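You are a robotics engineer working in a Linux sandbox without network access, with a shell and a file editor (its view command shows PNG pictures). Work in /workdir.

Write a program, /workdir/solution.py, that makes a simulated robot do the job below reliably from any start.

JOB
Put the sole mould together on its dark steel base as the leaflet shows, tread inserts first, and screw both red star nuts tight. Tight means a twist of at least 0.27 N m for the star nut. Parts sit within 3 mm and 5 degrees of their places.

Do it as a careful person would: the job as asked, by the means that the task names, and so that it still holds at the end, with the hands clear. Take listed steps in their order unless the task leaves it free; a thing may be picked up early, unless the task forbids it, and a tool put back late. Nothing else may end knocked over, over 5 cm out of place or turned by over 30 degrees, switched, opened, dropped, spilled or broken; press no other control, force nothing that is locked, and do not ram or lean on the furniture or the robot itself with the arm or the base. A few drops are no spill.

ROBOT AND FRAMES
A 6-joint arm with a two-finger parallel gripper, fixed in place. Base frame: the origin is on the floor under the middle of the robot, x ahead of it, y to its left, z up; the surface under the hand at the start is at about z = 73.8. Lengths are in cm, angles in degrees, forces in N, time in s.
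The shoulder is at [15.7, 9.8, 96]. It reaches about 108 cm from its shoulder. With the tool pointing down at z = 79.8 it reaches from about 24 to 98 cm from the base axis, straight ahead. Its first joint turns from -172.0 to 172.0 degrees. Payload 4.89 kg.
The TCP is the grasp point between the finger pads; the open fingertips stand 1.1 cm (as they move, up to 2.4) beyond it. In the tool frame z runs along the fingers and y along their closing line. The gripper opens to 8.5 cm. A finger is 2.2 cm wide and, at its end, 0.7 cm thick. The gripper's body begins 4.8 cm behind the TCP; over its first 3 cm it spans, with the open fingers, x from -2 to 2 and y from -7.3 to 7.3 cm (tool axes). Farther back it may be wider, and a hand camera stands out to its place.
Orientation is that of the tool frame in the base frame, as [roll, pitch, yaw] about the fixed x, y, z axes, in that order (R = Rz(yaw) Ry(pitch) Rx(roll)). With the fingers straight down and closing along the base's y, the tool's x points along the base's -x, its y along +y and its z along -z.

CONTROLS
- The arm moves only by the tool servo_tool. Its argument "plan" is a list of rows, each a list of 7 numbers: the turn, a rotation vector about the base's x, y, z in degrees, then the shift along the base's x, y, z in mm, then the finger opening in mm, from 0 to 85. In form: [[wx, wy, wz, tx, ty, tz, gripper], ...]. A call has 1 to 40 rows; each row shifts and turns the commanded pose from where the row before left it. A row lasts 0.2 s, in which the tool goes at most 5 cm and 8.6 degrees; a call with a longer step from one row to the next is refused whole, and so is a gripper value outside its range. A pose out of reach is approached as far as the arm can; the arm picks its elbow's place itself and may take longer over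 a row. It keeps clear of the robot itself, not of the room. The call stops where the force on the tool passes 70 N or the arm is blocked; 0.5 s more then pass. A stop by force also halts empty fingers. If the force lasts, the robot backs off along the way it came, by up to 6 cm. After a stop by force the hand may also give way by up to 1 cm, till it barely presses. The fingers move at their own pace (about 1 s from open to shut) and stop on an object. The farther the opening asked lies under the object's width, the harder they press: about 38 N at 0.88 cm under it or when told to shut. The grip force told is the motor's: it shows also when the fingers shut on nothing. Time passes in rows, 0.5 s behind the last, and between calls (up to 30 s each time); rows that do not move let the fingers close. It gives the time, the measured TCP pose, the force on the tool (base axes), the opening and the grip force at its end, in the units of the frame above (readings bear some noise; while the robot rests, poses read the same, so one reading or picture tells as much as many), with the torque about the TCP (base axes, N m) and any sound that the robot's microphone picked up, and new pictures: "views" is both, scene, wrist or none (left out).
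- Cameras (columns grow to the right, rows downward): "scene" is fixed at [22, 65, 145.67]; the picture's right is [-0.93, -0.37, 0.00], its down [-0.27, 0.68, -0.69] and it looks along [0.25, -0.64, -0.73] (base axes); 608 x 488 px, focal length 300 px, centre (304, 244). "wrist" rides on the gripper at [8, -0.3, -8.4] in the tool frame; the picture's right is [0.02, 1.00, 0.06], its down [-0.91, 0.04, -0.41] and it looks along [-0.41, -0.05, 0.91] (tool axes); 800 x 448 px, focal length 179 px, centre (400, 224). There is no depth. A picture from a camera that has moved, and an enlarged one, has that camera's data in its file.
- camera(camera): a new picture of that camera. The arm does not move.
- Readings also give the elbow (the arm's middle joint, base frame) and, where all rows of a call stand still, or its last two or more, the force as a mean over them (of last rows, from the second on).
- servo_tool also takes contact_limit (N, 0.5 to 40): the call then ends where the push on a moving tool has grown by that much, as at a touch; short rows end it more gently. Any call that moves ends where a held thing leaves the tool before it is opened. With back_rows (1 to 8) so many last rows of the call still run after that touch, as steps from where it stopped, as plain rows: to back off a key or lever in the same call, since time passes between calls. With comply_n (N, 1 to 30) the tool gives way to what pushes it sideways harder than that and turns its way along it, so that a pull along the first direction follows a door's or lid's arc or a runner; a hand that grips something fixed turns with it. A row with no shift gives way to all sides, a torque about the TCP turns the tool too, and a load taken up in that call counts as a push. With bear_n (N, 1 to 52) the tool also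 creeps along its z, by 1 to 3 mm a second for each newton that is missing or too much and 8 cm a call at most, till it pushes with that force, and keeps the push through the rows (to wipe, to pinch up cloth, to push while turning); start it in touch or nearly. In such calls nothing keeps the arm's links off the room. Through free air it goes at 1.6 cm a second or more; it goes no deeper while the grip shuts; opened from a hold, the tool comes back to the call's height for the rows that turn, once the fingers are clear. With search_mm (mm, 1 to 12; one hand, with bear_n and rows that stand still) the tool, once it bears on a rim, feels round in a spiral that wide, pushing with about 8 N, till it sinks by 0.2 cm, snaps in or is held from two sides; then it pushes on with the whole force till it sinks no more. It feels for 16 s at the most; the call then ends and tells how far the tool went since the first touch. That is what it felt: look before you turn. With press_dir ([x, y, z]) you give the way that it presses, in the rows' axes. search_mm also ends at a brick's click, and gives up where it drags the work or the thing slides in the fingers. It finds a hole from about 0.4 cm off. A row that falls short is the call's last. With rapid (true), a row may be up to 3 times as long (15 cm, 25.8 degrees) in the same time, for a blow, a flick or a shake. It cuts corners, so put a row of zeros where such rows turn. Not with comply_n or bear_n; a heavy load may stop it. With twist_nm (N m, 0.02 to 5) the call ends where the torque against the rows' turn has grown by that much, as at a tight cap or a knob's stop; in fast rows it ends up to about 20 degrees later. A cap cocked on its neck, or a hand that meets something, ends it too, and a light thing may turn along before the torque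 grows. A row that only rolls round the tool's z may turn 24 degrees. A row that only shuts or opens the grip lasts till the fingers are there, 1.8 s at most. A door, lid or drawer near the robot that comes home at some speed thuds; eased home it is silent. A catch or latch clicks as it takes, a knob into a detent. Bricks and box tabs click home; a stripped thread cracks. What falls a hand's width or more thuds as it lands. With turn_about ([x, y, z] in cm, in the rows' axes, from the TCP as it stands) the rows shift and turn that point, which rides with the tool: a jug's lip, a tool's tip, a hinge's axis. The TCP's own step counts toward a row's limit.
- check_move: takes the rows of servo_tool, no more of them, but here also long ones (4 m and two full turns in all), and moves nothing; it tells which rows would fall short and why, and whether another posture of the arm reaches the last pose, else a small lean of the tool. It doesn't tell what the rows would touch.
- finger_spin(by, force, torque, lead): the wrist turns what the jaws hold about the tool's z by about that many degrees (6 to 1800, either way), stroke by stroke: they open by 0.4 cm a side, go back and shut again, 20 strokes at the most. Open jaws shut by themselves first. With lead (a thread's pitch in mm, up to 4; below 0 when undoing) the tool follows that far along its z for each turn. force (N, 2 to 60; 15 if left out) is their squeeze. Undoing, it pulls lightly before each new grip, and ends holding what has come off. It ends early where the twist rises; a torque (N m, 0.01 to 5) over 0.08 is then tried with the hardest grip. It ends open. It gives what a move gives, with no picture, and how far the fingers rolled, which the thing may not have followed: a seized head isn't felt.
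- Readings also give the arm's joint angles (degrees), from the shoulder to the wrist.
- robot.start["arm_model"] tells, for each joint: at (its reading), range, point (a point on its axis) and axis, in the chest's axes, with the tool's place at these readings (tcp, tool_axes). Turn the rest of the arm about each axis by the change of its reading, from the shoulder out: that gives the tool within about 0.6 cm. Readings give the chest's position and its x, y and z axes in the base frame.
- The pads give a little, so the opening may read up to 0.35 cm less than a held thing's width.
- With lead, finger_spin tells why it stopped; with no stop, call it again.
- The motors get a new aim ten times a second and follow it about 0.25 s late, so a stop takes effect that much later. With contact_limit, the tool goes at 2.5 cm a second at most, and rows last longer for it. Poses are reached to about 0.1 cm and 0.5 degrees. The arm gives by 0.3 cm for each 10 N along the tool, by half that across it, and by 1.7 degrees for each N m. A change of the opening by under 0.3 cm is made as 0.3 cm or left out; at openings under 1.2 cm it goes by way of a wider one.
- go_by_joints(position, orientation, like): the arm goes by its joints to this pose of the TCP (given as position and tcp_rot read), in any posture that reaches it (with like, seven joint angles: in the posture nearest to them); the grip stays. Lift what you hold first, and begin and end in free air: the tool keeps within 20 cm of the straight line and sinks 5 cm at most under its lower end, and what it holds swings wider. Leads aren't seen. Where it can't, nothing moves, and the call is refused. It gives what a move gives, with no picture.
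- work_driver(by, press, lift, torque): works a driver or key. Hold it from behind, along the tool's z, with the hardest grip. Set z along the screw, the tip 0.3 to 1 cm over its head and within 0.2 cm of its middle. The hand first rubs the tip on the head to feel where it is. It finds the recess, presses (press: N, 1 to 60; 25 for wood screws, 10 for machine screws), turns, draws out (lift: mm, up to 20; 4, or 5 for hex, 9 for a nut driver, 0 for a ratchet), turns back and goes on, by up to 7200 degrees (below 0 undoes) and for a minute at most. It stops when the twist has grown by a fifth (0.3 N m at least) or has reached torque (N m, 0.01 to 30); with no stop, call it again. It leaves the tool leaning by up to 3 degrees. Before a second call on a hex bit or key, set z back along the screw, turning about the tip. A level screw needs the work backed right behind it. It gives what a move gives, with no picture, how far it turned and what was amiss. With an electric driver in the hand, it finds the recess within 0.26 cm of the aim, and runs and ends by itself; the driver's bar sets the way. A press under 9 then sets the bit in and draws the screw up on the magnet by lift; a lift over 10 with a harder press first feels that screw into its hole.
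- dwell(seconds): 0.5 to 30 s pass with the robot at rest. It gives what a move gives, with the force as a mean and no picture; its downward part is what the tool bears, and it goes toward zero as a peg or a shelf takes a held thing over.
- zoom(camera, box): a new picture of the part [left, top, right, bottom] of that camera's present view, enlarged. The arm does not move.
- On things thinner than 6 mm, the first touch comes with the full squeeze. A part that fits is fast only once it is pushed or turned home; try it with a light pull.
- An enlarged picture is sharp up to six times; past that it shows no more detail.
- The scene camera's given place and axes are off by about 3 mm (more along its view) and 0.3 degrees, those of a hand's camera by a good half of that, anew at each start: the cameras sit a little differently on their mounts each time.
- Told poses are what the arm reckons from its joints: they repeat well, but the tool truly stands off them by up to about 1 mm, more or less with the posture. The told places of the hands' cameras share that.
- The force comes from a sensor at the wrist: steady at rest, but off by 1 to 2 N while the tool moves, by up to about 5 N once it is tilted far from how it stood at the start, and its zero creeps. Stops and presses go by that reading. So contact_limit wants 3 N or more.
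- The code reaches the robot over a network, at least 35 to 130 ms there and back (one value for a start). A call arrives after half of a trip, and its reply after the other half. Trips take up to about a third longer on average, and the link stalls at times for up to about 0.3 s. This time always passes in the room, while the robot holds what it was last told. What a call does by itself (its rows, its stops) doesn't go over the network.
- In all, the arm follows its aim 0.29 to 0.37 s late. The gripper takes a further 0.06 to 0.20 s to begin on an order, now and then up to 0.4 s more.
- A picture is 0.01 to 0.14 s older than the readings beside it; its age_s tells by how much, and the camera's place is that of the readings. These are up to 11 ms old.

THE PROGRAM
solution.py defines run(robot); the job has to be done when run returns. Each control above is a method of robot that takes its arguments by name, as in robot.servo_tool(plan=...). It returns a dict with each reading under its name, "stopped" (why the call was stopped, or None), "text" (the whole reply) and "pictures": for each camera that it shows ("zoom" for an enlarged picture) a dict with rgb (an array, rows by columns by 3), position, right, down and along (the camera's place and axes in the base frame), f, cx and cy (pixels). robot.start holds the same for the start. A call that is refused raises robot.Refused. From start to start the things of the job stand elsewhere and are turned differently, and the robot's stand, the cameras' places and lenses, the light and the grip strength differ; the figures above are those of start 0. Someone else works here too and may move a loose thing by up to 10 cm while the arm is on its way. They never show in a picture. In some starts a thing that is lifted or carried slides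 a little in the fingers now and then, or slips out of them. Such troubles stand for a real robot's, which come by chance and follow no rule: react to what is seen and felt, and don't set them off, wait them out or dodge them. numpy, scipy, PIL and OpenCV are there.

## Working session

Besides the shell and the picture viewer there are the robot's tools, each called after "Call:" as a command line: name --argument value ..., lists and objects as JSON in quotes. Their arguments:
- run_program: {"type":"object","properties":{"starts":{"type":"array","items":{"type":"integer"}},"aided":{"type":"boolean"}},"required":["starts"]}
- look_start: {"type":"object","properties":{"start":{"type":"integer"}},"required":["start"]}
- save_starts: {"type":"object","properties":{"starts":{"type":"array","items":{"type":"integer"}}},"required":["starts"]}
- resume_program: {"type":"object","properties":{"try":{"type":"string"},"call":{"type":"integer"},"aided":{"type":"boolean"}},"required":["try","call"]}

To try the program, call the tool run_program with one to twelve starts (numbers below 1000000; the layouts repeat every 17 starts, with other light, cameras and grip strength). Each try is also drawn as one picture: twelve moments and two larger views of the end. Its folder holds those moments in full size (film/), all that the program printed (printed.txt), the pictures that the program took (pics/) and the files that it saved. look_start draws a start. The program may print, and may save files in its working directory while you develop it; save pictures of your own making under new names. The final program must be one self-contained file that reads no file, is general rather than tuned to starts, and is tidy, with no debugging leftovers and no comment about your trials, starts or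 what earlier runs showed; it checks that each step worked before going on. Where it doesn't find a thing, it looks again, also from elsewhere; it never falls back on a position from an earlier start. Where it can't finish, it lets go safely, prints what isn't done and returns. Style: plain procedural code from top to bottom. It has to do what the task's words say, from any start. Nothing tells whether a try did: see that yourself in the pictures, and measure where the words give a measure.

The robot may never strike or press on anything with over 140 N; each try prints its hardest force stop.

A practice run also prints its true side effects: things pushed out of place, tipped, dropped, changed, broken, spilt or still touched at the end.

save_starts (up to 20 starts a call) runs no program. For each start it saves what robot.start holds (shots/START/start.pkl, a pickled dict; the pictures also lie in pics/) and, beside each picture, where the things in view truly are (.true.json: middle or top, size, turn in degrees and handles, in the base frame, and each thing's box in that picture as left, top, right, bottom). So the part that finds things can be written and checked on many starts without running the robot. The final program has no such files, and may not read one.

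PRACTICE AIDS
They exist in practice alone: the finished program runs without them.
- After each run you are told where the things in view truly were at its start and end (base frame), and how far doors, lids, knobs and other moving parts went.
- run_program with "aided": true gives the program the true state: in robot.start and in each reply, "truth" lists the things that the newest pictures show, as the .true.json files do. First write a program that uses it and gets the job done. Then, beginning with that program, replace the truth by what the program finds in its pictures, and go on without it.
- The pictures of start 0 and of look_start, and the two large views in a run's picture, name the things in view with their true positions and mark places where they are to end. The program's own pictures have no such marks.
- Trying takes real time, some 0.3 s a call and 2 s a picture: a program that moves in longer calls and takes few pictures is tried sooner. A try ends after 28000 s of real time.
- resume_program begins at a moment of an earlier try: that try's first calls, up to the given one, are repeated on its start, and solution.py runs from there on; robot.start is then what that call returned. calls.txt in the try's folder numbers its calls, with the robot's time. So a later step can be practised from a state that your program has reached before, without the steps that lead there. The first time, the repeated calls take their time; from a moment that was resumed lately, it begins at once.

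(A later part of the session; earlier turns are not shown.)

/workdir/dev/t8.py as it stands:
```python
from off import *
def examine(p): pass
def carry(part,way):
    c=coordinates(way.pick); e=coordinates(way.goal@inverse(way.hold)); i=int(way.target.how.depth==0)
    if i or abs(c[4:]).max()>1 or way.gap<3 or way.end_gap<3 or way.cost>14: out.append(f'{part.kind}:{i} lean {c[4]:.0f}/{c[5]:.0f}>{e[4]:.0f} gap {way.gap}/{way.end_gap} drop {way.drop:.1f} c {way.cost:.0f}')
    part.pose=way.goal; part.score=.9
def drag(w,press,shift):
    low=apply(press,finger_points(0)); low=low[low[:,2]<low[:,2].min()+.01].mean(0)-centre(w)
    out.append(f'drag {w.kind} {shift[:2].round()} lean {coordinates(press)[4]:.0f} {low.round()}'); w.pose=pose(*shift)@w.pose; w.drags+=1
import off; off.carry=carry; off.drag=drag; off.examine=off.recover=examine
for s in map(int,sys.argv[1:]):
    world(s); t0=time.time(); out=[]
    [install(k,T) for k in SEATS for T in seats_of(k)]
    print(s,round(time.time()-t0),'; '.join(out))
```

```bash
cd /workdir/dev && nproc && (timeout 570 python t8.py 0 1 2 3 4 5 6 7 8 > /tmp/a.txt 2>&1 & timeout 570 python t8.py 9 10 11 12 13 14 15 16 > /tmp/b.txt 2>&1 ; wait); cat /tmp/a.txt /tmp/b.txt
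```

```text
2
0 30 drag heel insert [-16.  19.] lean -5 [-0. -0.  5.]; sprue bush:0 lean -20/0>-20 gap 6/6 drop 0.3 c 10
1 7 heel insert:0 lean 10/-0>10 gap 6/3 drop 0.0 c 11; drag orange wall [-19.  16.] lean 0 [ 0. -0.  7.]
2 8 drag toe insert [  41. -113.] lean 5 [ 0. -0.  5.]; drag green wall [-75. -27.] lean 0 [ 0. -0.  7.]
3 38 drag waist insert [-75.  27.] lean -0 [ 0. -0.  5.]; waist insert:0 lean 10/0>10 gap 6/6 drop 0.0 c 11; vent pin:1 lean -0/-0>0 gap 6/6 drop 0.0 c 3; vent pin:0 lean 37/0>-53 gap 6/6 drop 3.7 c 22
4 6 vent pin:1 lean -0/-0>4 gap 6/6 drop 0.0 c 3
5 28 drag toe insert [ 0. 80.] lean -0 [-0.  0.  5.]; collar:0 lean -30/0>-30 gap 6/6 drop 0.0 c 14
6 17 drag toe insert [-16. -19.] lean -0 [ 0. -0.  5.]; vent pin:1 lean 53/0>-37 gap 6/6 drop 2.3 c 23; vent pin:0 lean 45/-0>-45 gap 6/6 drop 4.0 c 23
7 6 vent pin:1 lean 0/0>-1 gap 6/6 drop 0.0 c 3
8 11 drag orange wall [-75. -27.] lean -0 [-0. -0.  7.]
9 6 green wall:0 lean 10/0>10 gap 6/6 drop 5.1 c 13; collar:0 lean 10/0>10 gap 6/6 drop 0.0 c 7
10 35 drag waist insert [-118.   21.] lean -15 [0. 0. 5.]; vent pin:0 lean -10/0>-10 gap 3/6 drop 0.0 c 10; star nut:1 lean -20/0>-20 gap 6/6 drop 0.0 c 9
11 7 guide pin:0 lean -10/0>-10 gap 6/6 drop 0.0 c 8
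12 6 waist insert:0 lean -10/0>-10 gap 6/6 drop 0.0 c 11
13 15 vent pin:1 lean 53/0>-37 gap 6/6 drop 2.3 c 23; vent pin:0 lean 37/0>-53 gap 6/6 drop 3.7 c 22; collar:0 lean -30/0>-30 gap 6/6 drop 0.0 c 14
14 11 drag waist insert [ 0. 25.] lean -20 [0. 0. 5.]
15 18 heel insert:1 lean -10/-0>-10 gap 6/6 drop 0.0 c 10; guide pin:0 lean -10/0>-10 gap 6/6 drop 0.0 c 5; vent pin:1 lean -0/0>-30 gap 3/6 drop 0.0 c 16; vent pin:0 lean 37/-0>-53 gap 6/6 drop 3.7 c 23
16 6 size slug:0 lean -10/-0>-10 gap 3/6 drop 4.7 c 12
```

```bash
cd /workdir && cat src/00_head.py src/10_parts.py src/20_arm.py
```

```text
"""Assemble the sole mould on its base and tighten both star nuts.

Lengths are in mm, angles in degrees and forces in N. A pose is a 4 x 4 matrix in
the robot's base frame. Parts are found by matching their edges in pictures of the
wrist camera, which is first calibrated on the mould's base.
"""
from contextlib import suppress
from functools import lru_cache
from itertools import product
from types import SimpleNamespace as Record

import cv2
import numpy as np
from scipy import ndimage
from scipy.spatial.transform import Rotation


class Trouble(Exception):
    """A step did not work out."""


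# ---------------------------------------------------------------- geometry

UP = np.array([0.0, 0.0, 1.0])


def pose(x=0.0, y=0.0, z=0.0, yaw=0.0, pitch=0.0, roll=0.0):
    """The pose at this place, turned about the fixed x, y and z axes in that order."""
    a, b, c = np.cos(np.radians([yaw, pitch, roll]))
    p, q, r = np.sin(np.radians([yaw, pitch, roll]))
    return np.array([[a * b, a * q * r - p * c, a * q * c + p * r, x],
                     [p * b, p * q * r + a * c, p * q * c - a * r, y],
                     [-q, b * r, b * c, z],
                     [0, 0, 0, 1]])


def nudge(step):
    """The pose made of a shift and a rotation vector."""
    T = pose(*step[:3])
    T[:3, :3] = Rotation.from_rotvec(step[3:], degrees=True).as_matrix()
    return T


def inverse(T):
    return np.linalg.inv(T)


def apply(T, points):
    return np.asarray(points, float) @ T[:3, :3].T + T[:3, 3]


def raised(T, height):
    T = T.copy()
    T[2, 3] += height
    return T


def turn_between(A, B):
    """The rotation vector that turns the pose A into B."""
    return Rotation.from_matrix(B[:3, :3] @ A[:3, :3].T).as_rotvec(degrees=True)


def length(v):
    return np.linalg.norm(v, axis=-1)


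def unit(v):
    return v / (length(v)[..., None] + 1e-12)


def wrap(angle, period=360):
    return (angle + period / 2) % period - period / 2


def heading(v):
    return np.degrees(np.arctan2(v[1], v[0]))


def tilt_of(T):
    return np.degrees(np.arccos(np.clip(T[2, 2], -1, 1)))


def at_height(points, z):
    return np.c_[points, np.full(len(points), float(z))]


def circle(radius, x=0.0, y=0.0, n=36):
    a = np.arange(n) * 2 * np.pi / n
    return np.c_[x + radius * np.cos(a), y + radius * np.sin(a)]


def oblong(x, y, cut=0.5):
    """A rectangle with these half sizes and with its corners cut off."""
    half = np.array([(x, cut - y), (x, y - cut), (x - cut, y), (cut - x, y)], float)
    return np.vstack([half, -half])


def resample(outline, n):
    """n evenly spaced points on a closed outline, and its direction at each."""
    sides = np.roll(outline, -1, 0) - outline
    ends = np.cumsum(length(sides))
    along = (np.arange(n) + 0.5) * ends[-1] / n
    i = np.searchsorted(ends, along)
    return outline[i] + sides[i] + unit(sides[i]) * (along - ends[i])[:, None], unit(sides[i])


def corners(box):
    """The corners of a box that is given by its ranges along x, y and z."""
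    return np.array(list(product(*box)), float)


# ---------------------------------------------------------------- the things

def shape(tiers, rings=(), colour="any", count=1, period=360, rests=(0,), mark=None):
    """A thing's model.

    tiers are prisms (outline, bottom, top, chamfer), the widest first; rings are holes
    or marks (x, y, z, radius, goes through). The thing looks the same after a turn by
    period about its z (0: after any turn). rests are the pitches at which it can lie.
    mark is a patch (x, y, half width) that is patterned on top and blank underneath.
    """
    solids = []
    for outline, low, high, chamfer in tiers:
        outline = np.array(outline, float)
        if cv2.contourArea(outline.astype(np.float32), oriented=True) < 0:
            outline = outline[::-1]
        corner = outline.min(0) - 2
        mask = np.zeros(((outline.max(0) + 2 - corner) * 5).astype(int)[::-1], np.uint8)
        cv2.fillPoly(mask, [((outline - corner) * 5).round().astype(np.int32)], 1)
        perimeter = cv2.arcLength(outline.astype(np.float32), True)
        rim, along = resample(outline, int(5.5 * perimeter ** 0.5))
        solids.append(Record(outline=outline, low=low, high=high, chamfer=chamfer, rim=rim,
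                             along=along, corner=corner, mask=cv2.erode(mask, None, iterations=2),
                             points=np.vstack([at_height(rim, low), at_height(rim, high)])))
    body = solids[0]
    area = cv2.moments(body.outline.astype(np.float32))
    middle = np.array([area["m10"], area["m01"]]) / area["m00"]
    return Record(tiers=solids, body=body, rings=rings, colour=colour, count=count, period=period,
                  rests=rests, mark=mark, middle=np.r_[middle, (body.low + body.high) / 2],
                  radius=length(body.outline - middle).max(),
                  points=np.vstack([tier.points for tier in solids]))


HEEL = [(-26.9, 21), (-41.5, 21.5), (-54, 21.2), (-64.4, 19.7), (-72.2, 16.2), (-77.6, 11.5),
        (-80.5, 6), (-81.4, 0), (-80.7, -5.4), (-78.1, -10.5), (-73, -15.5), (-65.8, -19.3),
        (-55.6, -21), (-41.6, -21.7), (-26.9, -22.4)]
WAIST = [(-25.1, 21.2), (-13.9, 20.8), (0.4, 22.8), (12.9, 25.3), (24.9, 27.9), (33.2, 29),
         (33.2, -29.2), (21.5, -29.1), (5.7, -27.2), (-6.7, -24.9), (-18, -23.6), (-25.1, -22.9)]
TOE = [(35, 29.3), (48.5, 28.8), (59.2, 26.5), (67.9, 22.3), (75.5, 16.8), (80.1, 10.3),
       (81.9, 3.4), (81, -4.1), (78, -10), (70.2, -17.9), (60.8, -23.2), (47.5, -26.9), (35, -28.6)]
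ORANGE = [(-98, 1.1), (-98, 52), (-96.8, 54.8), (-94, 55.9), (94, 55.9), (96.8, 54.8),
          (98, 52), (98, 1.1), (83.1, 1.1), (82.4, 10), (77.1, 17.8), (69.7, 23.8),
          (60.2, 28.4), (49, 30.8), (36.9, 31.5), (24.6, 29.9), (0.2, 24.9), (-13.2, 23),
          (-40.5, 23.4), (-53.7, 23.2), (-65.2, 21.8), (-73.7, 18), (-79.8, 12.8), (-82.4, 8),
          (-83.1, 1.1)]
GREEN = [(-98, -1.1), (-98, -52), (-96.8, -54.8), (-94, -55.9), (94, -55.9), (96.8, -54.8),
         (98, -52), (98, -1.1), (82.6, -1.1), (82.1, -4.4), (78.1, -12.2), (71.3, -19.1),
         (61.4, -24.8), (47.8, -28.5), (33.7, -30.3), (19.8, -30.6), (-19.1, -25), (-31.5, -24.1),
         (-56, -22.9), (-67, -21.1), (-74.9, -17), (-80.5, -11.6), (-82.6, -7.5), (-83.2, -1.1)]
STAR = [(13 * np.cos(a) + 7 * np.cos(a + b), 13 * np.sin(a) + 7 * np.sin(a + b))
        for a in np.radians(range(30, 360, 60)) for b in np.radians(np.arange(-98, 98, 19.6))]
PIN_PLACES = [(-70, 44), (70, 44), (-70, -44), (70, -44)]
STUD_PLACES = [(-111, 0), (111, 0)]
VENT_PLACES = [(-52, 0), (52, 0)]
DOWELS = [(-68, 4), (-40, 2.8), (-16, 4), (24, 2.8), (46, 4), (68, 2.8)]
RACK_SLOTS = (-75, -25, 25, 75)
BASE_HEIGHT = 24
TABLE = oblong(595, 390) + (0, 35)    # its outline round the base, which is bolted to it

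# Hue, its tolerance, and the least and greatest saturation.
COLOURS = {"red": (1, 18, 0.33, 1), "copper": (21, 17, 0.33, 1), "brass": (46, 23, 0.23, 1),
           "blue": (220, 25, 0.2, 1), "steel": (0, 180, 0, 0.3), "any": (0, 180, 0, 1)}

SHAPES = {
    "base": shape([(oblong(135, 65, 3), -BASE_HEIGHT, 0, 1)]
                  + [(circle(r, x, n=12), 0, 7, 1.2) for x, r in DOWELS]
                  + [(circle(5, *p, n=18), 0, 40, 1) for p in STUD_PLACES]
                  + [(oblong(12, 12) + (x, 0), -BASE_HEIGHT, -18, 2) for x in (-146, 146)],
                  [(*p, -1, 6.3, False) for p in PIN_PLACES]
                  + [(112, y, 0.2, 6, False) for y in (-44, 44)]),
    "leaflet": shape([(oblong(210, 150) + (0, 150), -3, 0, 0),
                      (oblong(200.5, 43.5) + (0, 51.2), 0, 0.1, 0),
                      (oblong(59, 28.2) + (126, 45.3), 0, 0.1, 0)]),
    "top plate": shape([(oblong(127.2, 56, 39), 0, 8, 0.9), (oblong(31.5, 14.1, 3), 8, 24, 1.2)],
                       [(*p, 7.6, 7.1, True) for p in PIN_PLACES]
                       + [(*p, 7.6, 6.2, True) for p in STUD_PLACES]
                       + [(*p, 7.6, 3.5, True) for p in VENT_PLACES]
                       + [(0, 0, 23.4, 6.4, False)], "steel", period=180),
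    "rack": shape([(oblong(100, 18, 2), 0, 26, 0.8)], [(25, 0, 25.5, 3.8, False)], count=2),
    "orange wall": shape([(ORANGE, 0, 14, 0.5)],
                         [(-70, 44, 13.7, 6.8, True), (70, 44, 13.7, 6.8, True),
                          (88, 44, 14.1, 6, False)], "steel"),
    "green wall": shape([(GREEN, 0, 14, 0.5)],
                        [(-70, -44, 13.7, 6.8, True), (70, -44, 13.7, 6.8, True),
                         (88, -44, 14.1, 6, False)], "steel"),
    "heel insert": shape([(HEEL, 0, 9.2, 0.4)], [(-68, 0, 9, 4.7, True), (-40, 0, 9, 3.5, True)],
                         "brass", rests=(0, 90, 180), mark=(-54, 0, 5.5)),
    "waist insert": shape([(WAIST, 0, 9, 0.4)],
                          [(x, 0, 8.7, r, True) for x, r in ((-16, 4.7), (4, 8.7), (24, 3.5))],
                          "brass", rests=(0, 90, 180)),
    "toe insert": shape([(TOE, 0, 9.2, 0.4)], [(46, 0, 9, 4.7, True), (68, 0, 9, 3.5, True)],
                        "brass", rests=(0, -90, 180), mark=(54, 14, 5.5)),
    "star nut": shape([(STAR, 9, 21, 1), (circle(10), 0, 9, 0)], [(0, 0, 20.5, 5.4, True)],
                      "red", count=2, period=60, rests=(0, 90, 180)),
    "collar": shape([(circle(14), 0, 9, 0.2)], [(0, 0, 8.8, 5.7, True)],
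                    "steel", count=2, period=0, rests=(0, 90)),
    "sprue bush": shape([(circle(12), 21, 32, 1), (circle(6), 0, 21, 0)], [(0, 0, 32, 3.5, False)],
                        "brass", period=0, rests=(0, 74, 90, 180)),
    "size slug": shape([(circle(8), 0, 13, 0.6)], [],
                       "copper", period=0, rests=(0, 90, 180), mark=(0, 0, 4)),
    "vent pin": shape([(circle(7), 8, 20, 1.2), (circle(3, n=18), 0, 8, 0)], [],
                      "blue", count=2, period=0, rests=(0, 90, 180)),
    "guide pin": shape([(circle(6), 2.5, 50, 2.5), (circle(3.6), 0, 2.5, 0)],
                       [(0, 0, 50, 3.5, False)], "steel", count=4, period=0, rests=(90, 0)),
}

# The places of the parts on the base, in the order of the leaflet's steps.
SEATS = {
    "waist insert": [(0, 0, 0)],
    "heel insert": [(0, 0, 0)],
    "toe insert": [(0, 0, 0)],
    "size slug": [(4, 0, 0)],
    "guide pin": [(*p, -18) for p in PIN_PLACES],
    "orange wall": [(0, 0, 0)],
    "green wall": [(0, 0, 0)],
    "top plate": [(0, 0, 14)],
    "vent pin": [(*p, 14) for p in VENT_PLACES],
    "sprue bush": [(0, 0, 17)],
    "collar": [(*p, 22) for p in STUD_PLACES],
    "star nut": [(*p, 31) for p in STUD_PLACES],
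}


def make_thing(kind, T):
    """A thing at a pose. Its score, from 0 to 1, tells how well it was last seen there."""
    return Record(kind=kind, shape=SHAPES[kind], pose=T, score=0.0, placed=False,
                  drags=0, failed_grips=[], failed_searches=0)


def changed(record, **changes):
    """A copy of the record with some fields changed."""
    return Record(**{**vars(record), **changes})


def put(thing, T):
    """A copy of the thing at another pose."""
    return changed(thing, pose=T)


def centre(thing):
    return apply(thing.pose, thing.shape.middle)


def distance_to(thing, T):
    """How far the thing stands off the pose T, leaving aside turns that do not change it."""
    period = thing.shape.period
    points = thing.shape.points if period > 60 else thing.shape.points * UP
    return min(length(apply(thing.pose, points) - apply(T @ pose(yaw=yaw), points)).max()
               for yaw in range(0, 360, period or 360))


def within(tier, points):
    """Which points, in the thing's own frame, lie inside the tier's outline."""
    cell = np.clip((points[..., :2] - tier.corner) * 5, 0, np.array(tier.mask.shape[::-1]) - 1)
    return tier.mask[cell[..., 1].astype(int), cell[..., 0].astype(int)] > 0


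# ---------------------------------------------------------------- the arm

SHOULDER = np.array([60, 0, 960])    # where the first two joints' axes meet
WRIST = np.array([0, 0, -242])       # where the last two meet, in the tool frame
OFFSET = 134                         # how far the wrist stands out of the arm's plane
UPRIGHT_REACH = 880                  # how far out the upright tool gets with ease
DOWN = pose(pitch=180)               # fingers straight down, camera on the robot's side

arm = Record(robot=None, reply=None, at=None, aim=None, grip=85.0, held=None, hold=None)


def note(reply):
    """Keep a reply of the robot, and the tool pose that it tells."""
    arm.reply = reply
    arm.at = pose(*np.multiply(reply["position"], 10), *reply["tcp_rot"][::-1])
    return reply


def tool(x, y, z, yaw=0.0, lean=0.0, roll=0.0):
    """A tool pose; lean turns it about the fingers' closing line."""
    return pose(x, y, z, yaw, lean, roll) @ DOWN


def first_joint(T):
    """The angle of the arm's first joint at a tool pose."""
    wrist = apply(T, WRIST)[:2] - SHOULDER[:2]
    return heading(wrist) - np.degrees(np.arcsin(min(1, OFFSET / length(wrist))))


def forearm_end(T):
    """Both ends of the link between the forearm and the wrist, for a tool pose."""
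    sideways = pose(yaw=first_joint(T))[:3, 1]
    outer = apply(T, WRIST) + 100 * unit(np.cross(sideways, T[:3, 2]))
    return outer - OFFSET * sideways, outer


def reachable(T):
    stretch = forearm_end(T)[0] - SHOULDER
    return length(stretch) < 808 and length(stretch[:2]) > 165


def within_reach(T):
    """The pose, shifted towards the middle of the arm's range until the arm gets there."""
    out = T[:2, 3] - SHOULDER[:2]
    for radius in np.linspace(length(out), 550, 100):
        shifted = pose(*unit(out) * radius - out) @ T
        if reachable(shifted):
            break
    return shifted


def coordinates(T):
    """The arguments of tool() for a pose, with the yaw in the wrist's range."""
    yaw, lean, roll = Rotation.from_matrix((T @ DOWN)[:3, :3]).as_euler("ZYX", degrees=True)
    middle = first_joint(T)
    return np.r_[T[:3, 3], middle + wrap(yaw - middle), lean, roll]


def between(A, B, step):
    """Tool poses on the straight way from A to B, at most step mm apart."""
    a, b = coordinates(A), coordinates(B)
    n = int(max(length((b - a)[:3]) / step, length((b - a)[3:]) / 7.5)) + 1
    return [tool(*c) for c in np.linspace(a, b, n + 1)]


def move(*goals, step=30, rest=1, **options):
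    """Go straight from pose to pose, step mm a row, then rest some rows. False if stopped."""
    aims = [arm.aim]
    for goal in goals:
        if not np.allclose(goal, aims[-1]):
            aims += between(aims[-1], goal, step)[1:]
    aims += [goals[-1]] * max(rest, len(aims) == 1)
    rows = [np.r_[turn_between(A, B), (B - A)[:3, 3], arm.grip].tolist()
            for A, B in zip(aims, aims[1:])]
    for i in range(0, len(rows), 40):
        if note(arm.robot.servo_tool(plan=rows[i:i + 40], **options))["stopped"]:
            arm.aim = arm.at.copy()
            return False
    drifted = rest >= 3 and length((arm.at - aims[-1])[:3, 3]) > 1.2
    arm.aim = arm.at.copy() if drifted else aims[-1]
    return True


def bear(force, shift=(0, 0, 0), **options):
    """Push straight down with this force, and keep pushing through a shift."""
    n = int(length(shift) / 4)
    slide = [0, 0, 0, *np.divide(shift, n or 1).tolist(), arm.grip]
    plan = [[0, 0, 0, 0, 0, 0, arm.grip]] * 3 + [slide] * n
    note(arm.robot.servo_tool(plan=plan, bear_n=force, press_dir=[0, 0, -1], **options))
    arm.aim = arm.at.copy()


def settle(goal, tolerance):
    """Go gently to a pose nearby, and take out the error that the joints leave."""
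    aim = goal
    for _ in range(5):
        if not move(aim, step=5, rest=int(aim is goal), contact_limit=12):
            move(raised(arm.aim, 15), step=8, rest=3)
            raise Trouble("the hand met something that was not seen")
        error = (goal - arm.at)[:3, 3]
        if length(error * (1, 1, 0.5)) < tolerance:
            break
        aim = pose(*0.8 * error) @ arm.aim


def set_grip(width):
    arm.grip = float(np.clip(width, 0, 85))
    note(arm.robot.servo_tool(plan=[[0, 0, 0, 0, 0, 0, arm.grip]]))


def opening():
    return 10 * arm.reply["gripper_width"]


def holding():
    """Whether something keeps the fingers well apart from the opening asked."""
    return opening() > arm.grip + 4


def fingertip(width):
    """How far the fingertips stand beyond the TCP at this opening."""
    return np.sqrt(55 ** 2 - (width / 2 - 6.2) ** 2) - 31.2


def finger_boxes(width):
    """Boxes round both fingers, in the tool frame."""
    half, tip = width / 2, fingertip(width)
    boxes = [((-11, 11), (half, half + 7.5), (tip - 38, tip)),
             ((-9, 9), (half + 2, half + 12), (tip - 38, tip - 17)),
             ((-14, 14), (half + 2, half + 24), (tip - 52, tip - 38)),
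             ((-20, 20), (half + 2, half / 2 + 52), (-78, tip - 52))]
    return boxes + [(x, (-y[1], -y[0]), z) for x, y, z in boxes]
```

```bash
cd /workdir && cat src/50_plan.py src/60_look.py
```

```text
# ---------------------------------------------------------------- planning

def handling(depth, floor, drop, face, places=((0, 0, 90, 0),), hover=0):
    """How a part is handled.

    It slides by depth into its seat, where the fingers have room down to floor (in its
    own z), and is let go between hover and drop above it. It is gripped within the heights
    face, at one of the places (x, y, heading of the closing line, cost).
    """
    return Record(depth=depth, floor=floor, drop=drop, face=face, places=places, hover=hover)


HANDLING = {
    "heel insert": handling(8, 0, 2, (0, 9), [(-48, 0, 90, 0), (-54, 0, 0, 3)]),
    "waist insert": handling(8, 0, 2, (0, 9), [(4, 15.5, 0, 0), (4, -15.5, 0, 0), (-3, 0, 90, 3)]),
    "toe insert": handling(8, 0, 2, (0, 9), [(48, 0, 90, 0), (58, 0, 0, 3)]),
    "size slug": handling(9, 9, 5, (0, 13)),
    "guide pin": handling(18, 18, 5, (30, 48)),
    "orange wall": handling(32, 9, 6, (0, 14),
                            [(-15, 40, 90, 0), (-45, 40, 90, 5), (40, 40, 90, 5)]),
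    "green wall": handling(32, 9, 6, (0, 14),
                           [(-4, -40, 90, 0), (-45, -40, 90, 5), (27, -40, 90, 3)]),
    "top plate": handling(26, 8, 1, (8, 24), [(0, 0, 90, 0), (0, 0, 0, 3)]),
    "vent pin": handling(8, 8, 4.5, (8, 19), hover=1.5),
    "sprue bush": handling(21, 21, 10, (21, 32), hover=1.5),
    "collar": handling(18, 0, 5, (0, 9), hover=2.5),
    "star nut": handling(9, 0, 1, (9, 21), [(0, 0, 0, 0), (0, 0, 90, 4)]),
}
FLAT_KINDS = ("heel insert", "waist insert", "toe insert",
              "orange wall", "green wall", "top plate", "collar")
SQUAT_KINDS = (*FLAT_KINDS, "size slug", "star nut")
LEANS = (0, -10, 10, -20, 20, -30, 30, -37, 37, -45, 45, -53, 53)
TIP_GRID = corners([range(-16, 17, 2), [0], range(-14, 13)])


def box_points(boxes, step):
    """Points on the faces of these boxes, at most step mm apart."""
    points = []
    for box in boxes:
        grid = corners([np.linspace(a, b, int((b - a) / step) + 2) for a, b in box])
        points.append(grid[((grid == grid.min(0)) | (grid == grid.max(0))).any(1)])
    return np.vstack(points)


HAND = box_points([((-20, 20), (-45, 45), (-78, -48)), ((-40, 40), (-45, 45), (-150, -68)),
                   ((30, 112), (-32, 32), (-122, -70)), ((-72, -38), (-35, 35), (-130, -73)),
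                   ((-45, 45), (-45, 45), (-290, -130))], 20)
KNUCKLE = box_points([[(-45, 45)] * 3], 25)


@lru_cache
def finger_points(width):
    boxes = finger_boxes(width)
    return np.vstack([box_points(boxes[::4], 4), box_points(boxes, 9)])


def arm_points(T):
    """Points on the hand, without its fingers, and on the wrist."""
    return np.vstack([apply(T, HAND)] + [KNUCKLE + p for p in np.linspace(*forearm_end(T), 3)])


def obstacles(*without):
    """The relief without some things, widened by a tight, a safe and a wide margin."""
    heights = relief([t for t in bench.things if not any(t is w for w in without)])
    discs = [cv2.getStructuringElement(cv2.MORPH_ELLIPSE, (n, n)) for n in (3, 9, 25)]
    tight, safe, wide = (cv2.dilate(heights, disc) for disc in discs)
    return Record(tight=tight, safe=safe, wide=wide)


def free_space(room):
    """A map of how far each place on the table is from the nearest obstacle or edge."""
    outline = apply(bench.base.pose, at_height(TABLE, 0))[:, :2] - MAP_CORNER
    table = cv2.fillConvexPoly(np.zeros(MAP_SIZE[::-1], np.uint8), outline.astype(np.int32), 1)
    return cv2.distanceTransform(table * (room.tight < bench.level + 1), cv2.DIST_L2, 5)


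def headroom(heights, points):
    """How far the points stay above a map of heights."""
    return (points[:, 2] - ground_at(heights, points)).min()


def stance(T, width, room):
    """The cost of gripping or letting go at a tool pose, and how far each finger may open."""
    twist = abs(wrap(heading(T[:, 1]) - 90 - first_joint(T)))
    lean = 180 - tilt_of(T)
    if lean >= 55 or twist >= 160 - lean or not (reachable(T) and reachable(raised(T, 30))):
        return np.inf, 0
    points = arm_points(T)
    if headroom(room.safe, points) > 3:
        cramped = headroom(room.wide, points) <= 3
        for gap, heights, cost in ((6, room.safe, 0), (3, room.safe, 1), (3, room.tight, 3),
                                   (1.6, room.tight, 6)):
            openings = round(width), min(85, round(width + 2 * gap))
            if all(headroom(heights, apply(T, finger_points(w))) > 0 for w in openings):
                return cost + 10 * cramped + twist / 120 + lean / 10, gap
    return np.inf, 0


def pad_place(frame, turned, face, bottom, ending, most):
    """Where the fingertips best stand to grip the stretch face on the z axis of a frame.

    They stay above the height bottom. ending is the frame's pose once the part is put down,
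    over a floor at 0. Gives the cost, the tips' middle, and the fall at the end (up to most).
    """
    line = apply(frame, np.arange(face[0] + 0.5, face[1])[:, None] * UP)
    tips = line.mean(0) + apply(turned, TIP_GRID)
    on_pad = (line - tips[:, None]) @ turned[:3, :3]
    covered = ((abs(on_pad[..., 0]) < 11) & (on_pad[..., 2] < 0)).sum(1)
    ends = tips[:, None] + np.outer((-11, 11), turned[:3, 0])
    drop = np.maximum(0, 1 - apply(ending @ inverse(frame), ends)[..., 2].min(1))
    cost = 30 / (covered + 0.1) + 0.3 * drop + 0.05 * length(tips - line.mean(0))
    cost[(covered < 4) | (drop > most) | (ends[..., 2].min(1) < bottom + 1.1)] = np.inf
    return cost.min(), tips[cost.argmin()], drop[cost.argmin()]


def grip_place(frame, points, face, cost):
    """A place where the fingers close on points along a frame's y, within the heights face."""
    across = apply(inverse(frame), points)[:, 1]
    return Record(frame=frame @ pose(y=(across.min() + across.max()) / 2),
                  width=np.ptp(across), face=face, cost=cost)


def grip_places(form, how):
    """The places at which a part can be gripped."""
    tier = next(t for t in form.tiers if t.low <= np.mean(how.face) <= t.high)
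    places = []
    for x, y, line, cost in how.places:
        frame = pose(x, y, 0, line - 90)
        at_pads = abs(apply(inverse(frame), tier.points)[:, 0]) <= 11
        places.append(grip_place(frame, tier.points[at_pads], how.face, cost))
    if form.period <= 60:
        for turn in np.arange(-67.5, 68, 22.5):    # from end to end, or cornerwise
            frame = pose(0, 0, form.points[:, 2].max() / 2, 90, roll=-90) @ pose(yaw=turn)
            end, cost = (2, 8) if turn else (max(4, round(form.tiers[-1].outline.max())), 6)
            places.append(grip_place(frame, form.points, (-end, end), cost))
    return places


def grips(part, ending, how, room):
    """The ways to grip a part that is to be put down at the pose ending; the cheapest first."""
    form = part.shape
    ways = []
    for yaw, place in product(range(0, 360, form.period or 15), grip_places(form, how)):
        start, width = part.pose @ pose(yaw=yaw), place.width
        frame, end_frame = start @ place.frame, ending @ place.frame
        slope = np.degrees(np.arcsin(np.clip(frame[2, 1], -1, 1)))
        if abs(slope) > (40 if form.period else 8) or abs(end_frame[2, 1]) > 0.14:
            continue
        beside = ground_at(room.tight, apply(frame, np.outer((-1, 1), (0, width / 2 + 5, 0))))
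        bottom = max(bench.level + floor_of(part), beside.max() - width * abs(frame[2, 1]))
        for side, lean in product((-1, 1), LEANS):
            roll = side * slope if abs(slope) > 3 else 0
            turned = pose(yaw=heading(frame[:, 1]) - 90 * side, roll=roll) @ tool(0, 0, 0, 0, lean)
            if tilt_of(ending @ inverse(start) @ turned) < 125:
                continue
            pad_cost, tip, drop = pad_place(frame, turned, place.face, bottom, end_frame, how.drop)
            repeats = sum(np.sum(turned[:3, :3] * T[:3, :3]) > 2.5 for T in part.failed_grips[1:])
            cost = place.cost + pad_cost + (abs(lean) + abs(slope)) / 10 + 2 * repeats
            most = 9 if lean else 9 + 0.35 * np.ptp(place.face) * abs(frame[:, 2] @ turned[:, 0])
            centred = form.period or lean and not place.frame[2, 1]
            slides = (0,) if centred else (0, -7, 7, -most, most)
            for slide, lift in product(slides, (0, 2) if pad_cost < 5 else (0,)):
                T = pose(*tip + lift * UP) @ turned @ pose(slide, 0, -fingertip(width))
                ways.append(Record(cost=cost + lift + abs(slide), pick=T, start=start,
                                   hold=inverse(T) @ start, width=width,
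                                   drop=max(0, drop - lift * (tilt_of(start) < 45))))
    return sorted((way for way in ways if way.cost < np.inf), key=lambda way: way.cost)


def plan_move(part, target, *without):
    """The cheapest way to take the part to one of the target's poses, or None."""
    if part.kind == "size slug" and target.how.depth and tilt_of(part.pose) > 45:
        return None    # it is first stood on the table, to see that its number is on top
    room = obstacles(part, *without)
    ending = raised(target.poses[0], -target.floor)
    best = Record(cost=np.inf)
    endings = {}
    for way in grips(part, ending, target.how, room):
        if way.cost >= best.cost:
            break
        if target.screwed and tilt_of(way.hold) < 177:
            continue
        pick_cost, way.gap = stance(way.pick, way.width, room)
        way.cost += pick_cost
        if way.cost < best.cost:
            key = tuple(way.hold.round(1).flat)
            if key not in endings:
                tools = [raised(goal @ inverse(way.hold), way.drop) for goal in target.poses]
                endings[key] = min((*stance(T, way.width, room), i) for i, T in enumerate(tools))
            end_cost, way.end_gap, i = endings[key]
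            way.cost, way.goal, way.target = way.cost + end_cost, target.poses[i], target
            best = min(best, way, key=lambda w: w.cost)
    return best if best.cost < np.inf else None


def seat_target(kind, seat):
    """A seat as the end of a move, with all turns in which the part fits it."""
    period, how = SHAPES[kind].period, HANDLING[kind]
    return Record(poses=[seat @ pose(yaw=yaw) for yaw in range(0, 360, period or 15)],
                  floor=seat[2, 3] + how.floor, how=how, screwed=kind == "star nut")


def table_target(part, poses):
    """Poses on the table as the end of a move."""
    how = changed(HANDLING[part.kind], depth=0, drop=3, hover=0)
    return Record(poses=poses, floor=bench.level, how=how, screwed=False)


def free_spots(part):
    """Three free places on the table near the base, as poses that face away from the arm."""
    grid = corners([range(-400, 401, 20), range(-200, 61, 20), [-BASE_HEIGHT]])
    spots = apply(bench.base.pose, grid)
    merits = (np.minimum(ground_at(free_space(obstacles(part)), spots), part.shape.radius + 95)
              - 0.15 * abs(length((spots - SHOULDER)[:, :2]) - 560)
              - 0.08 * length(spots - centre(part))
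              + 0.15 * np.minimum(spots[:, 0] - 480, 0))
    for _ in range(3):
        spot = spots[np.argmax(merits)]
        merits[length(spots - spot) < 70] = -np.inf
        yield pose(*spot, first_joint(tool(*spot)))


def stages(part, seat, spot):
    """The seat, then the ways to lie at a spot from which it is one move away, then two..."""
    unused = [[spot @ pose(yaw=yaw) @ lying(part.kind, rest) for yaw in range(0, 360, 30)]
              for rest in part.shape.rests]
    if seat is None:
        yield from (table_target(part, poses) for poses in unused)
        return
    targets = [seat_target(part.kind, seat)]
    for target in targets:
        yield target
        for poses in unused:
            useful = [T for T in poses if plan_move(put(part, T), target, part)]
            if useful:
                targets.append(table_target(part, useful))
                poses.clear()


def is_handy(part, way):
    """Whether a way grips a flat part with room to spare, and nearly upright unless it is round."""
    return bool(way) and way.gap >= 3 and (not part.shape.period or tilt_of(way.pick) > 168)


def presses(part, room):
    """The best tool poses in which the shut fingers press on a part, at or near its middle."""
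    top = np.r_[centre(part)[:2], apply(part.pose, part.shape.points)[:, 2].max()]
    for offsets in ([np.zeros(3)], at_height(circle(13, n=8), 0)):
        spots = [top + offset for offset in offsets
                 if within(part.shape.body, apply(inverse(part.pose), top + 1.4 * offset))]
        tools = [tool(*spot, yaw, lean) @ pose(11 * np.sign(lean), 0, -fingertip(0))
                 for spot, lean, yaw in product(spots, range(-50, 51, 5), range(0, 360, 8))]
        costs = np.array([stance(T, 0, room)[0] for T in tools])
        if (costs < np.inf).any():
            return [tools[i] for i in np.argsort(costs)[:60] if costs[i] < np.inf]
    return []


def ways_out(part, space, shifts):
    """How far a part has still to slide round obstacles after each shift, to lie free in reach."""
    steps = np.arange(-250, 251, 5)
    grid, size = corners([steps, steps, [0]]), (len(steps), len(steps))
    gaps = np.min([ground_at(space, grid + p) for p in apply(part.pose, part.shape.points)], 0)
    radii = length((centre(part) + grid - SHOULDER)[:, :2])
    reached, distances = ((gaps > 30) & (radii < UPRIGHT_REACH)).reshape(size), np.zeros(size)
    for _ in steps:
        distances += 5 * ~reached
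        reached = ndimage.binary_dilation(reached, mask=(gaps > 9).reshape(size))
    return ndimage.map_coordinates(distances, (shifts[:, :2].T - steps[0]) / 5, order=0)


def plan_drag(part, seat):
    """Where to press on a part, and by what shift to slide it; None if no slide helps.

    The slide ends where the part can be taken to its seat, or else freer and nearer to the arm.
    """
    room = obstacles(part)
    space, points = free_space(room), apply(part.pose, part.shape.points)
    shifts = at_height(np.vstack([(0, 0)] + [circle(r) for r in (25, 50, 80, 120)]), 0)
    gaps = np.array([[ground_at(space, points + share * shift).min()
                      for share in np.linspace(0, 1, 12)] for shift in shifts])
    ends = centre(part) + shifts
    merits = (np.minimum(gaps[:, -1], 50) - 0.3 * length(ends - centre(bench.base))
              - 1.5 * ways_out(part, space, shifts))
    clear = (gaps[:, 1:].min(1) > min(gaps[0, 0] - 0.5, 8)) & (gaps[:, 3:].min(1) > 0)
    tools, target = presses(part, room), next(stages(part, seat, next(free_spots(part))))
    fallback = None
    for i in [i for i in np.argsort(-merits) if i and clear[i]][:60]:
        path = [pose(*share * shifts[i]) for share in (1, 0.75, 0.5, 0.25)]
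        press = next((T for T in tools if all(stance(S @ T, 0, room)[1] for S in path)), None)
        if press is None:
            continue
        if is_handy(part, plan_move(put(part, path[0] @ part.pose), target, part)):
            return press, shifts[i]
        if not fallback and merits[i] > merits[0] + 3:
            fallback = press, shifts[i]
    return fallback


def lies_over(upper, lower):
    """Whether some of one thing is straight above the other."""
    overlap = any(hidden(apply(a.pose, a.shape.points), centre(a) + far * UP, [b]).any()
                  for a, b, far in ((upper, lower, -5000), (lower, upper, 5000)))
    return overlap and centre(upper)[2] > centre(lower)[2]


def first_plan(part, seat, *without):
    """The first move on the part's shortest way to its seat (None: aside), if there is one."""
    for spot in free_spots(part):
        for target in stages(part, seat, spot):
            way = plan_move(part, target, *without)
            if way:
                return way
    return None


def route(goal):
    """Poses that lead from the present one to the goal, over and round the obstacles."""
    room = obstacles(arm.held)
    fingers = np.vstack([finger_points(round(w)) for w in (opening(), arm.grip)])
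    if arm.held:
        fingers = np.vstack([fingers, apply(arm.hold, arm.held.shape.points)])
    routes = []
    for back in (0, 60, 120, 200):
        front = bench.leaflet.pose[0, 3] - back
        stops = [pose(min(0, front - T[0, 3])) @ T for T in (arm.aim, goal) if back]
        stops = [arm.aim, *stops, goal]
        height = bench.level
        for A, B in zip(stops, stops[1:]):
            for T in between(A, B, 15):
                low = apply(T, fingers)
                spare = min(headroom(room.wide, low) - 12, headroom(room.wide, arm_points(T)) - 5,
                            low[:, 2].min() - bench.level - 42)
                height = max(height, T[2, 3] - spare)
        stops = [within_reach(raised(T, max(0, height - T[2, 3]))) for T in stops]
        routes.append((height + 0.3 * back, stops + [goal]))
    return min(routes, key=lambda r: r[0])[1]


# ---------------------------------------------------------------- looking around

STATIONS = [(48, 430), (42, 770), (15, 770), (-15, 770), (-42, 770), (-48, 430), (0, 410)]


def travel(goal):
    """Go to a tool pose, clear of the obstacles."""
    if not move(*route(goal), step=32 if arm.held else 48, rest=3):
        raise Trouble("the arm was stopped on its way: " + arm.reply["stopped"])


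def look_at(point, radius):
    """A scan of what lies within this radius of a point: a view, and the patch's corners."""
    view = mask_leaflet(look(point + at_height(circle(radius), 0)))
    return Record(views=[view], low=point[:2] - radius, high=point[:2] + radius)


def find_base():
    """Find the base, and calibrate the camera on it from all sides."""
    _, points, directions, yaws = pattern("base", 0)
    for x, y in ((620, 0), (620, -180), (620, 180), (480, 0), (740, 0)):
        move(tool(x, y, 1070), rest=3)
        middle = np.array([x, y, 762])
        views = [look(middle + at_height(oblong(150, 300), 0))]
        guesses = []
        for z in range(748, 777, 7):
            plan = make_plan(views, z, middle[:2] - (220, 380), middle[:2] + (220, 380))
            guesses += [(share, pose(u, v, z, yaw))
                        for u, v, yaw, share in match(plan, points, directions, yaws)[:1]]
        share, T = max(guesses, key=lambda guess: guess[0], default=(0, None))
        if share > 0.85:
            break
    else:
        raise Trouble("the base was not found")
    base = fit(make_thing("base", T), views, (5, 5, 10, 0.01, 0.01, 5))
    for yaw, lean in ((120, 0), (40, 0), (0, -20), (0, 20), (-60, 0), (-150, 0)):
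        x, y, z = base.pose[:3, 3]
        move(tool(x, y, z + 150, first_joint(tool(x, y, z)) + yaw + 12, lean) @ pose(-25), rest=3)
        views.append(look(apply(base.pose, base.shape.points)))
    for span in (4, 1.5):
        base = fit(base, views, (9, 9, 10, 0.01, 0.01, 5), span=span, calibrate=True)
    if base.score < 0.5:
        raise Trouble("the camera could not be calibrated on the base")
    bench.base, bench.level = base, base.pose[2, 3] - BASE_HEIGHT
    print('base', base.score, base.pose[:3, 3], heading(base.pose[:, 0]), eye.error[:3, 3], turn_between(np.eye(4), eye.error))  #DBG


def survey(shift=0):
    """A scan of the whole table from the stations (bearing, radius); shift moves these a little."""
    views = []
    for bearing, radius in np.add(STATIONS, (7 * shift, 35 * abs(shift))):
        radial = pose(*SHOULDER[:2], bench.level, bearing) @ pose(radius)
        station = within_reach(radial @ tool(0, 0, 335, 0, -4))
        if bench.leaflet:
            travel(station)
        else:
            move(raised(arm.aim, station[2, 3] - arm.aim[2, 3]), station, step=48, rest=3)
        for ahead in (-90, 140):
            patch = circle(1, n=4) * (125, 290) + (ahead, 0)
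            views.append(look(apply(radial, at_height(patch, 0))))
    bench.leaflet = bench.leaflet or find_leaflet(views[4:8])
    if not bench.leaflet and not shift:
        return survey(1)
    if not bench.leaflet:
        raise Trouble("the leaflet, which the arm must keep clear of, was not found")
    dump_scan(Record(views=[mask_leaflet(view) for view in views], low=BENCH_LOW, high=BENCH_HIGH))  #DBG
    return Record(views=[mask_leaflet(view) for view in views], low=BENCH_LOW, high=BENCH_HIGH)


def look_from_two_sides(point, radius, height, turn=0):
    """A scan of a patch round a point, in two views from this height."""
    scans = []
    bearing = heading(point - SHOULDER)
    for side in (-1, 1):
        spot = pose(*point, bearing) @ pose(50, yaw=turn) @ pose(0, side * 0.45 * height, height)
        station = within_reach(tool(*spot[:3, 3], bearing))
        points = np.vstack([apply(station, finger_points(85)), arm_points(station)])
        station = within_reach(raised(station, max(0, 25 - headroom(obstacles().wide, points))))
        travel(station)
        if arm.grip < 85:
            set_grip(85)
        scans.append(look_at(point, radius))
    scans[0].views += scans[1].views
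    dump_scan(scans[0])  #DBG
    return scans[0]


def sightings(part, scan, floors, aslant=True):
    """What might be this part in a scan, also in or just above one of its seats; the best first."""
    kind = part.kind
    twins = [t for t in things_of(kind) if t is not part and (t.placed or t.score >= CLEAR)]
    heights = range(0, HANDLING[kind].depth + 4, 4)
    poses = [raised(seat, height) for seat, height in product(seats_of(kind), heights)]
    if kind == "size slug":    # it also fits into its hole sideways
        poses += [poses[0] @ pose(yaw=yaw) @ lying(kind, 90) for yaw in range(0, 180, 20)]
        poses += [poses[0] @ lying(kind, 180)]
    for again in (aslant, False):
        found = [thing for thing in candidates(kind, scan, floors, poses + [part.pose])
                 if all(length((centre(thing) - centre(t))[:2]) > 10 for t in twins)]
        if not again or found and found[0].score >= SURE:
            break
        poses += guesses_aslant(kind, scan, found[:1])
    return found


def examine(part):
    """Look closely at how a part lies."""
    radius, turn = part.shape.radius, 35 * len(part.failed_grips[1:])
    scan = look_from_two_sides(centre(part), radius + 30, 100 + radius, turn)
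    found = sightings(part, scan, {0, max(0, round(floor_of(part)))})
    print('  examine', [(round(float(f.score)*100), round(tilt_of(f.pose)), round(float(floor_of(f)), 1)) for f in found[:3]]); shot('examine', scan.views, found[:1])  #DBG
    update(part, found[0] if found else make_thing(part.kind, part.pose))


def recover(part):
    """Search ever more widely for a lost part, and check each find from close by."""
    spot = np.r_[centre(part)[:2], bench.level]
    checked, best = [], put(part, part.pose)
    for search in range(5):
        if search < 2:
            radius = part.shape.radius + 115 + 90 * search
            scan = look_from_two_sides(spot, radius, height=230 + 50 * search, turn=60 * search)
        else:
            scan = survey((1, -1, 0)[search - 2])
        review(scan)
        for guess in sightings(part, scan, [0] + RAISED_FLOORS, search < 2 and part.score < SURE):
            if len(checked) < 3 * (search + 1) and all(distance_to(guess, T) > 10 for T in checked):
                checked.append(guess.pose)
                part.pose = guess.pose
                examine(part)
                if part.score >= CLEAR:
                    return
                best = max(best, put(part, part.pose), key=lambda t: t.score)
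    part.pose, part.score = best.pose, best.score
    part.failed_searches += 1
    if part.score < SEEN or part.failed_searches > 3:
        raise Trouble(f"a {part.kind} was not found")


def locate(kind, seat):
    """The loose part of this kind that is nearest to its seat; lost ones are looked for first."""
    if all(t.placed for t in bench.things if t.kind == kind):
        bench.things.append(make_thing(kind, seat))
    loose = sorted((t for t in bench.things if t.kind == kind and not t.placed),
                   key=lambda t: length(centre(t) - seat[:3, 3]))
    for part in loose:
        unusual = part is loose[0] and (kind == "vent pin" or not stands_plainly(part))
        if part.score >= SEEN and (part.score < CLEAR or unusual):
            examine(part)
        if part.score < CLEAR:
            recover(part)
    return min(loose, key=lambda t: length(centre(t) - seat[:3, 3]))
```

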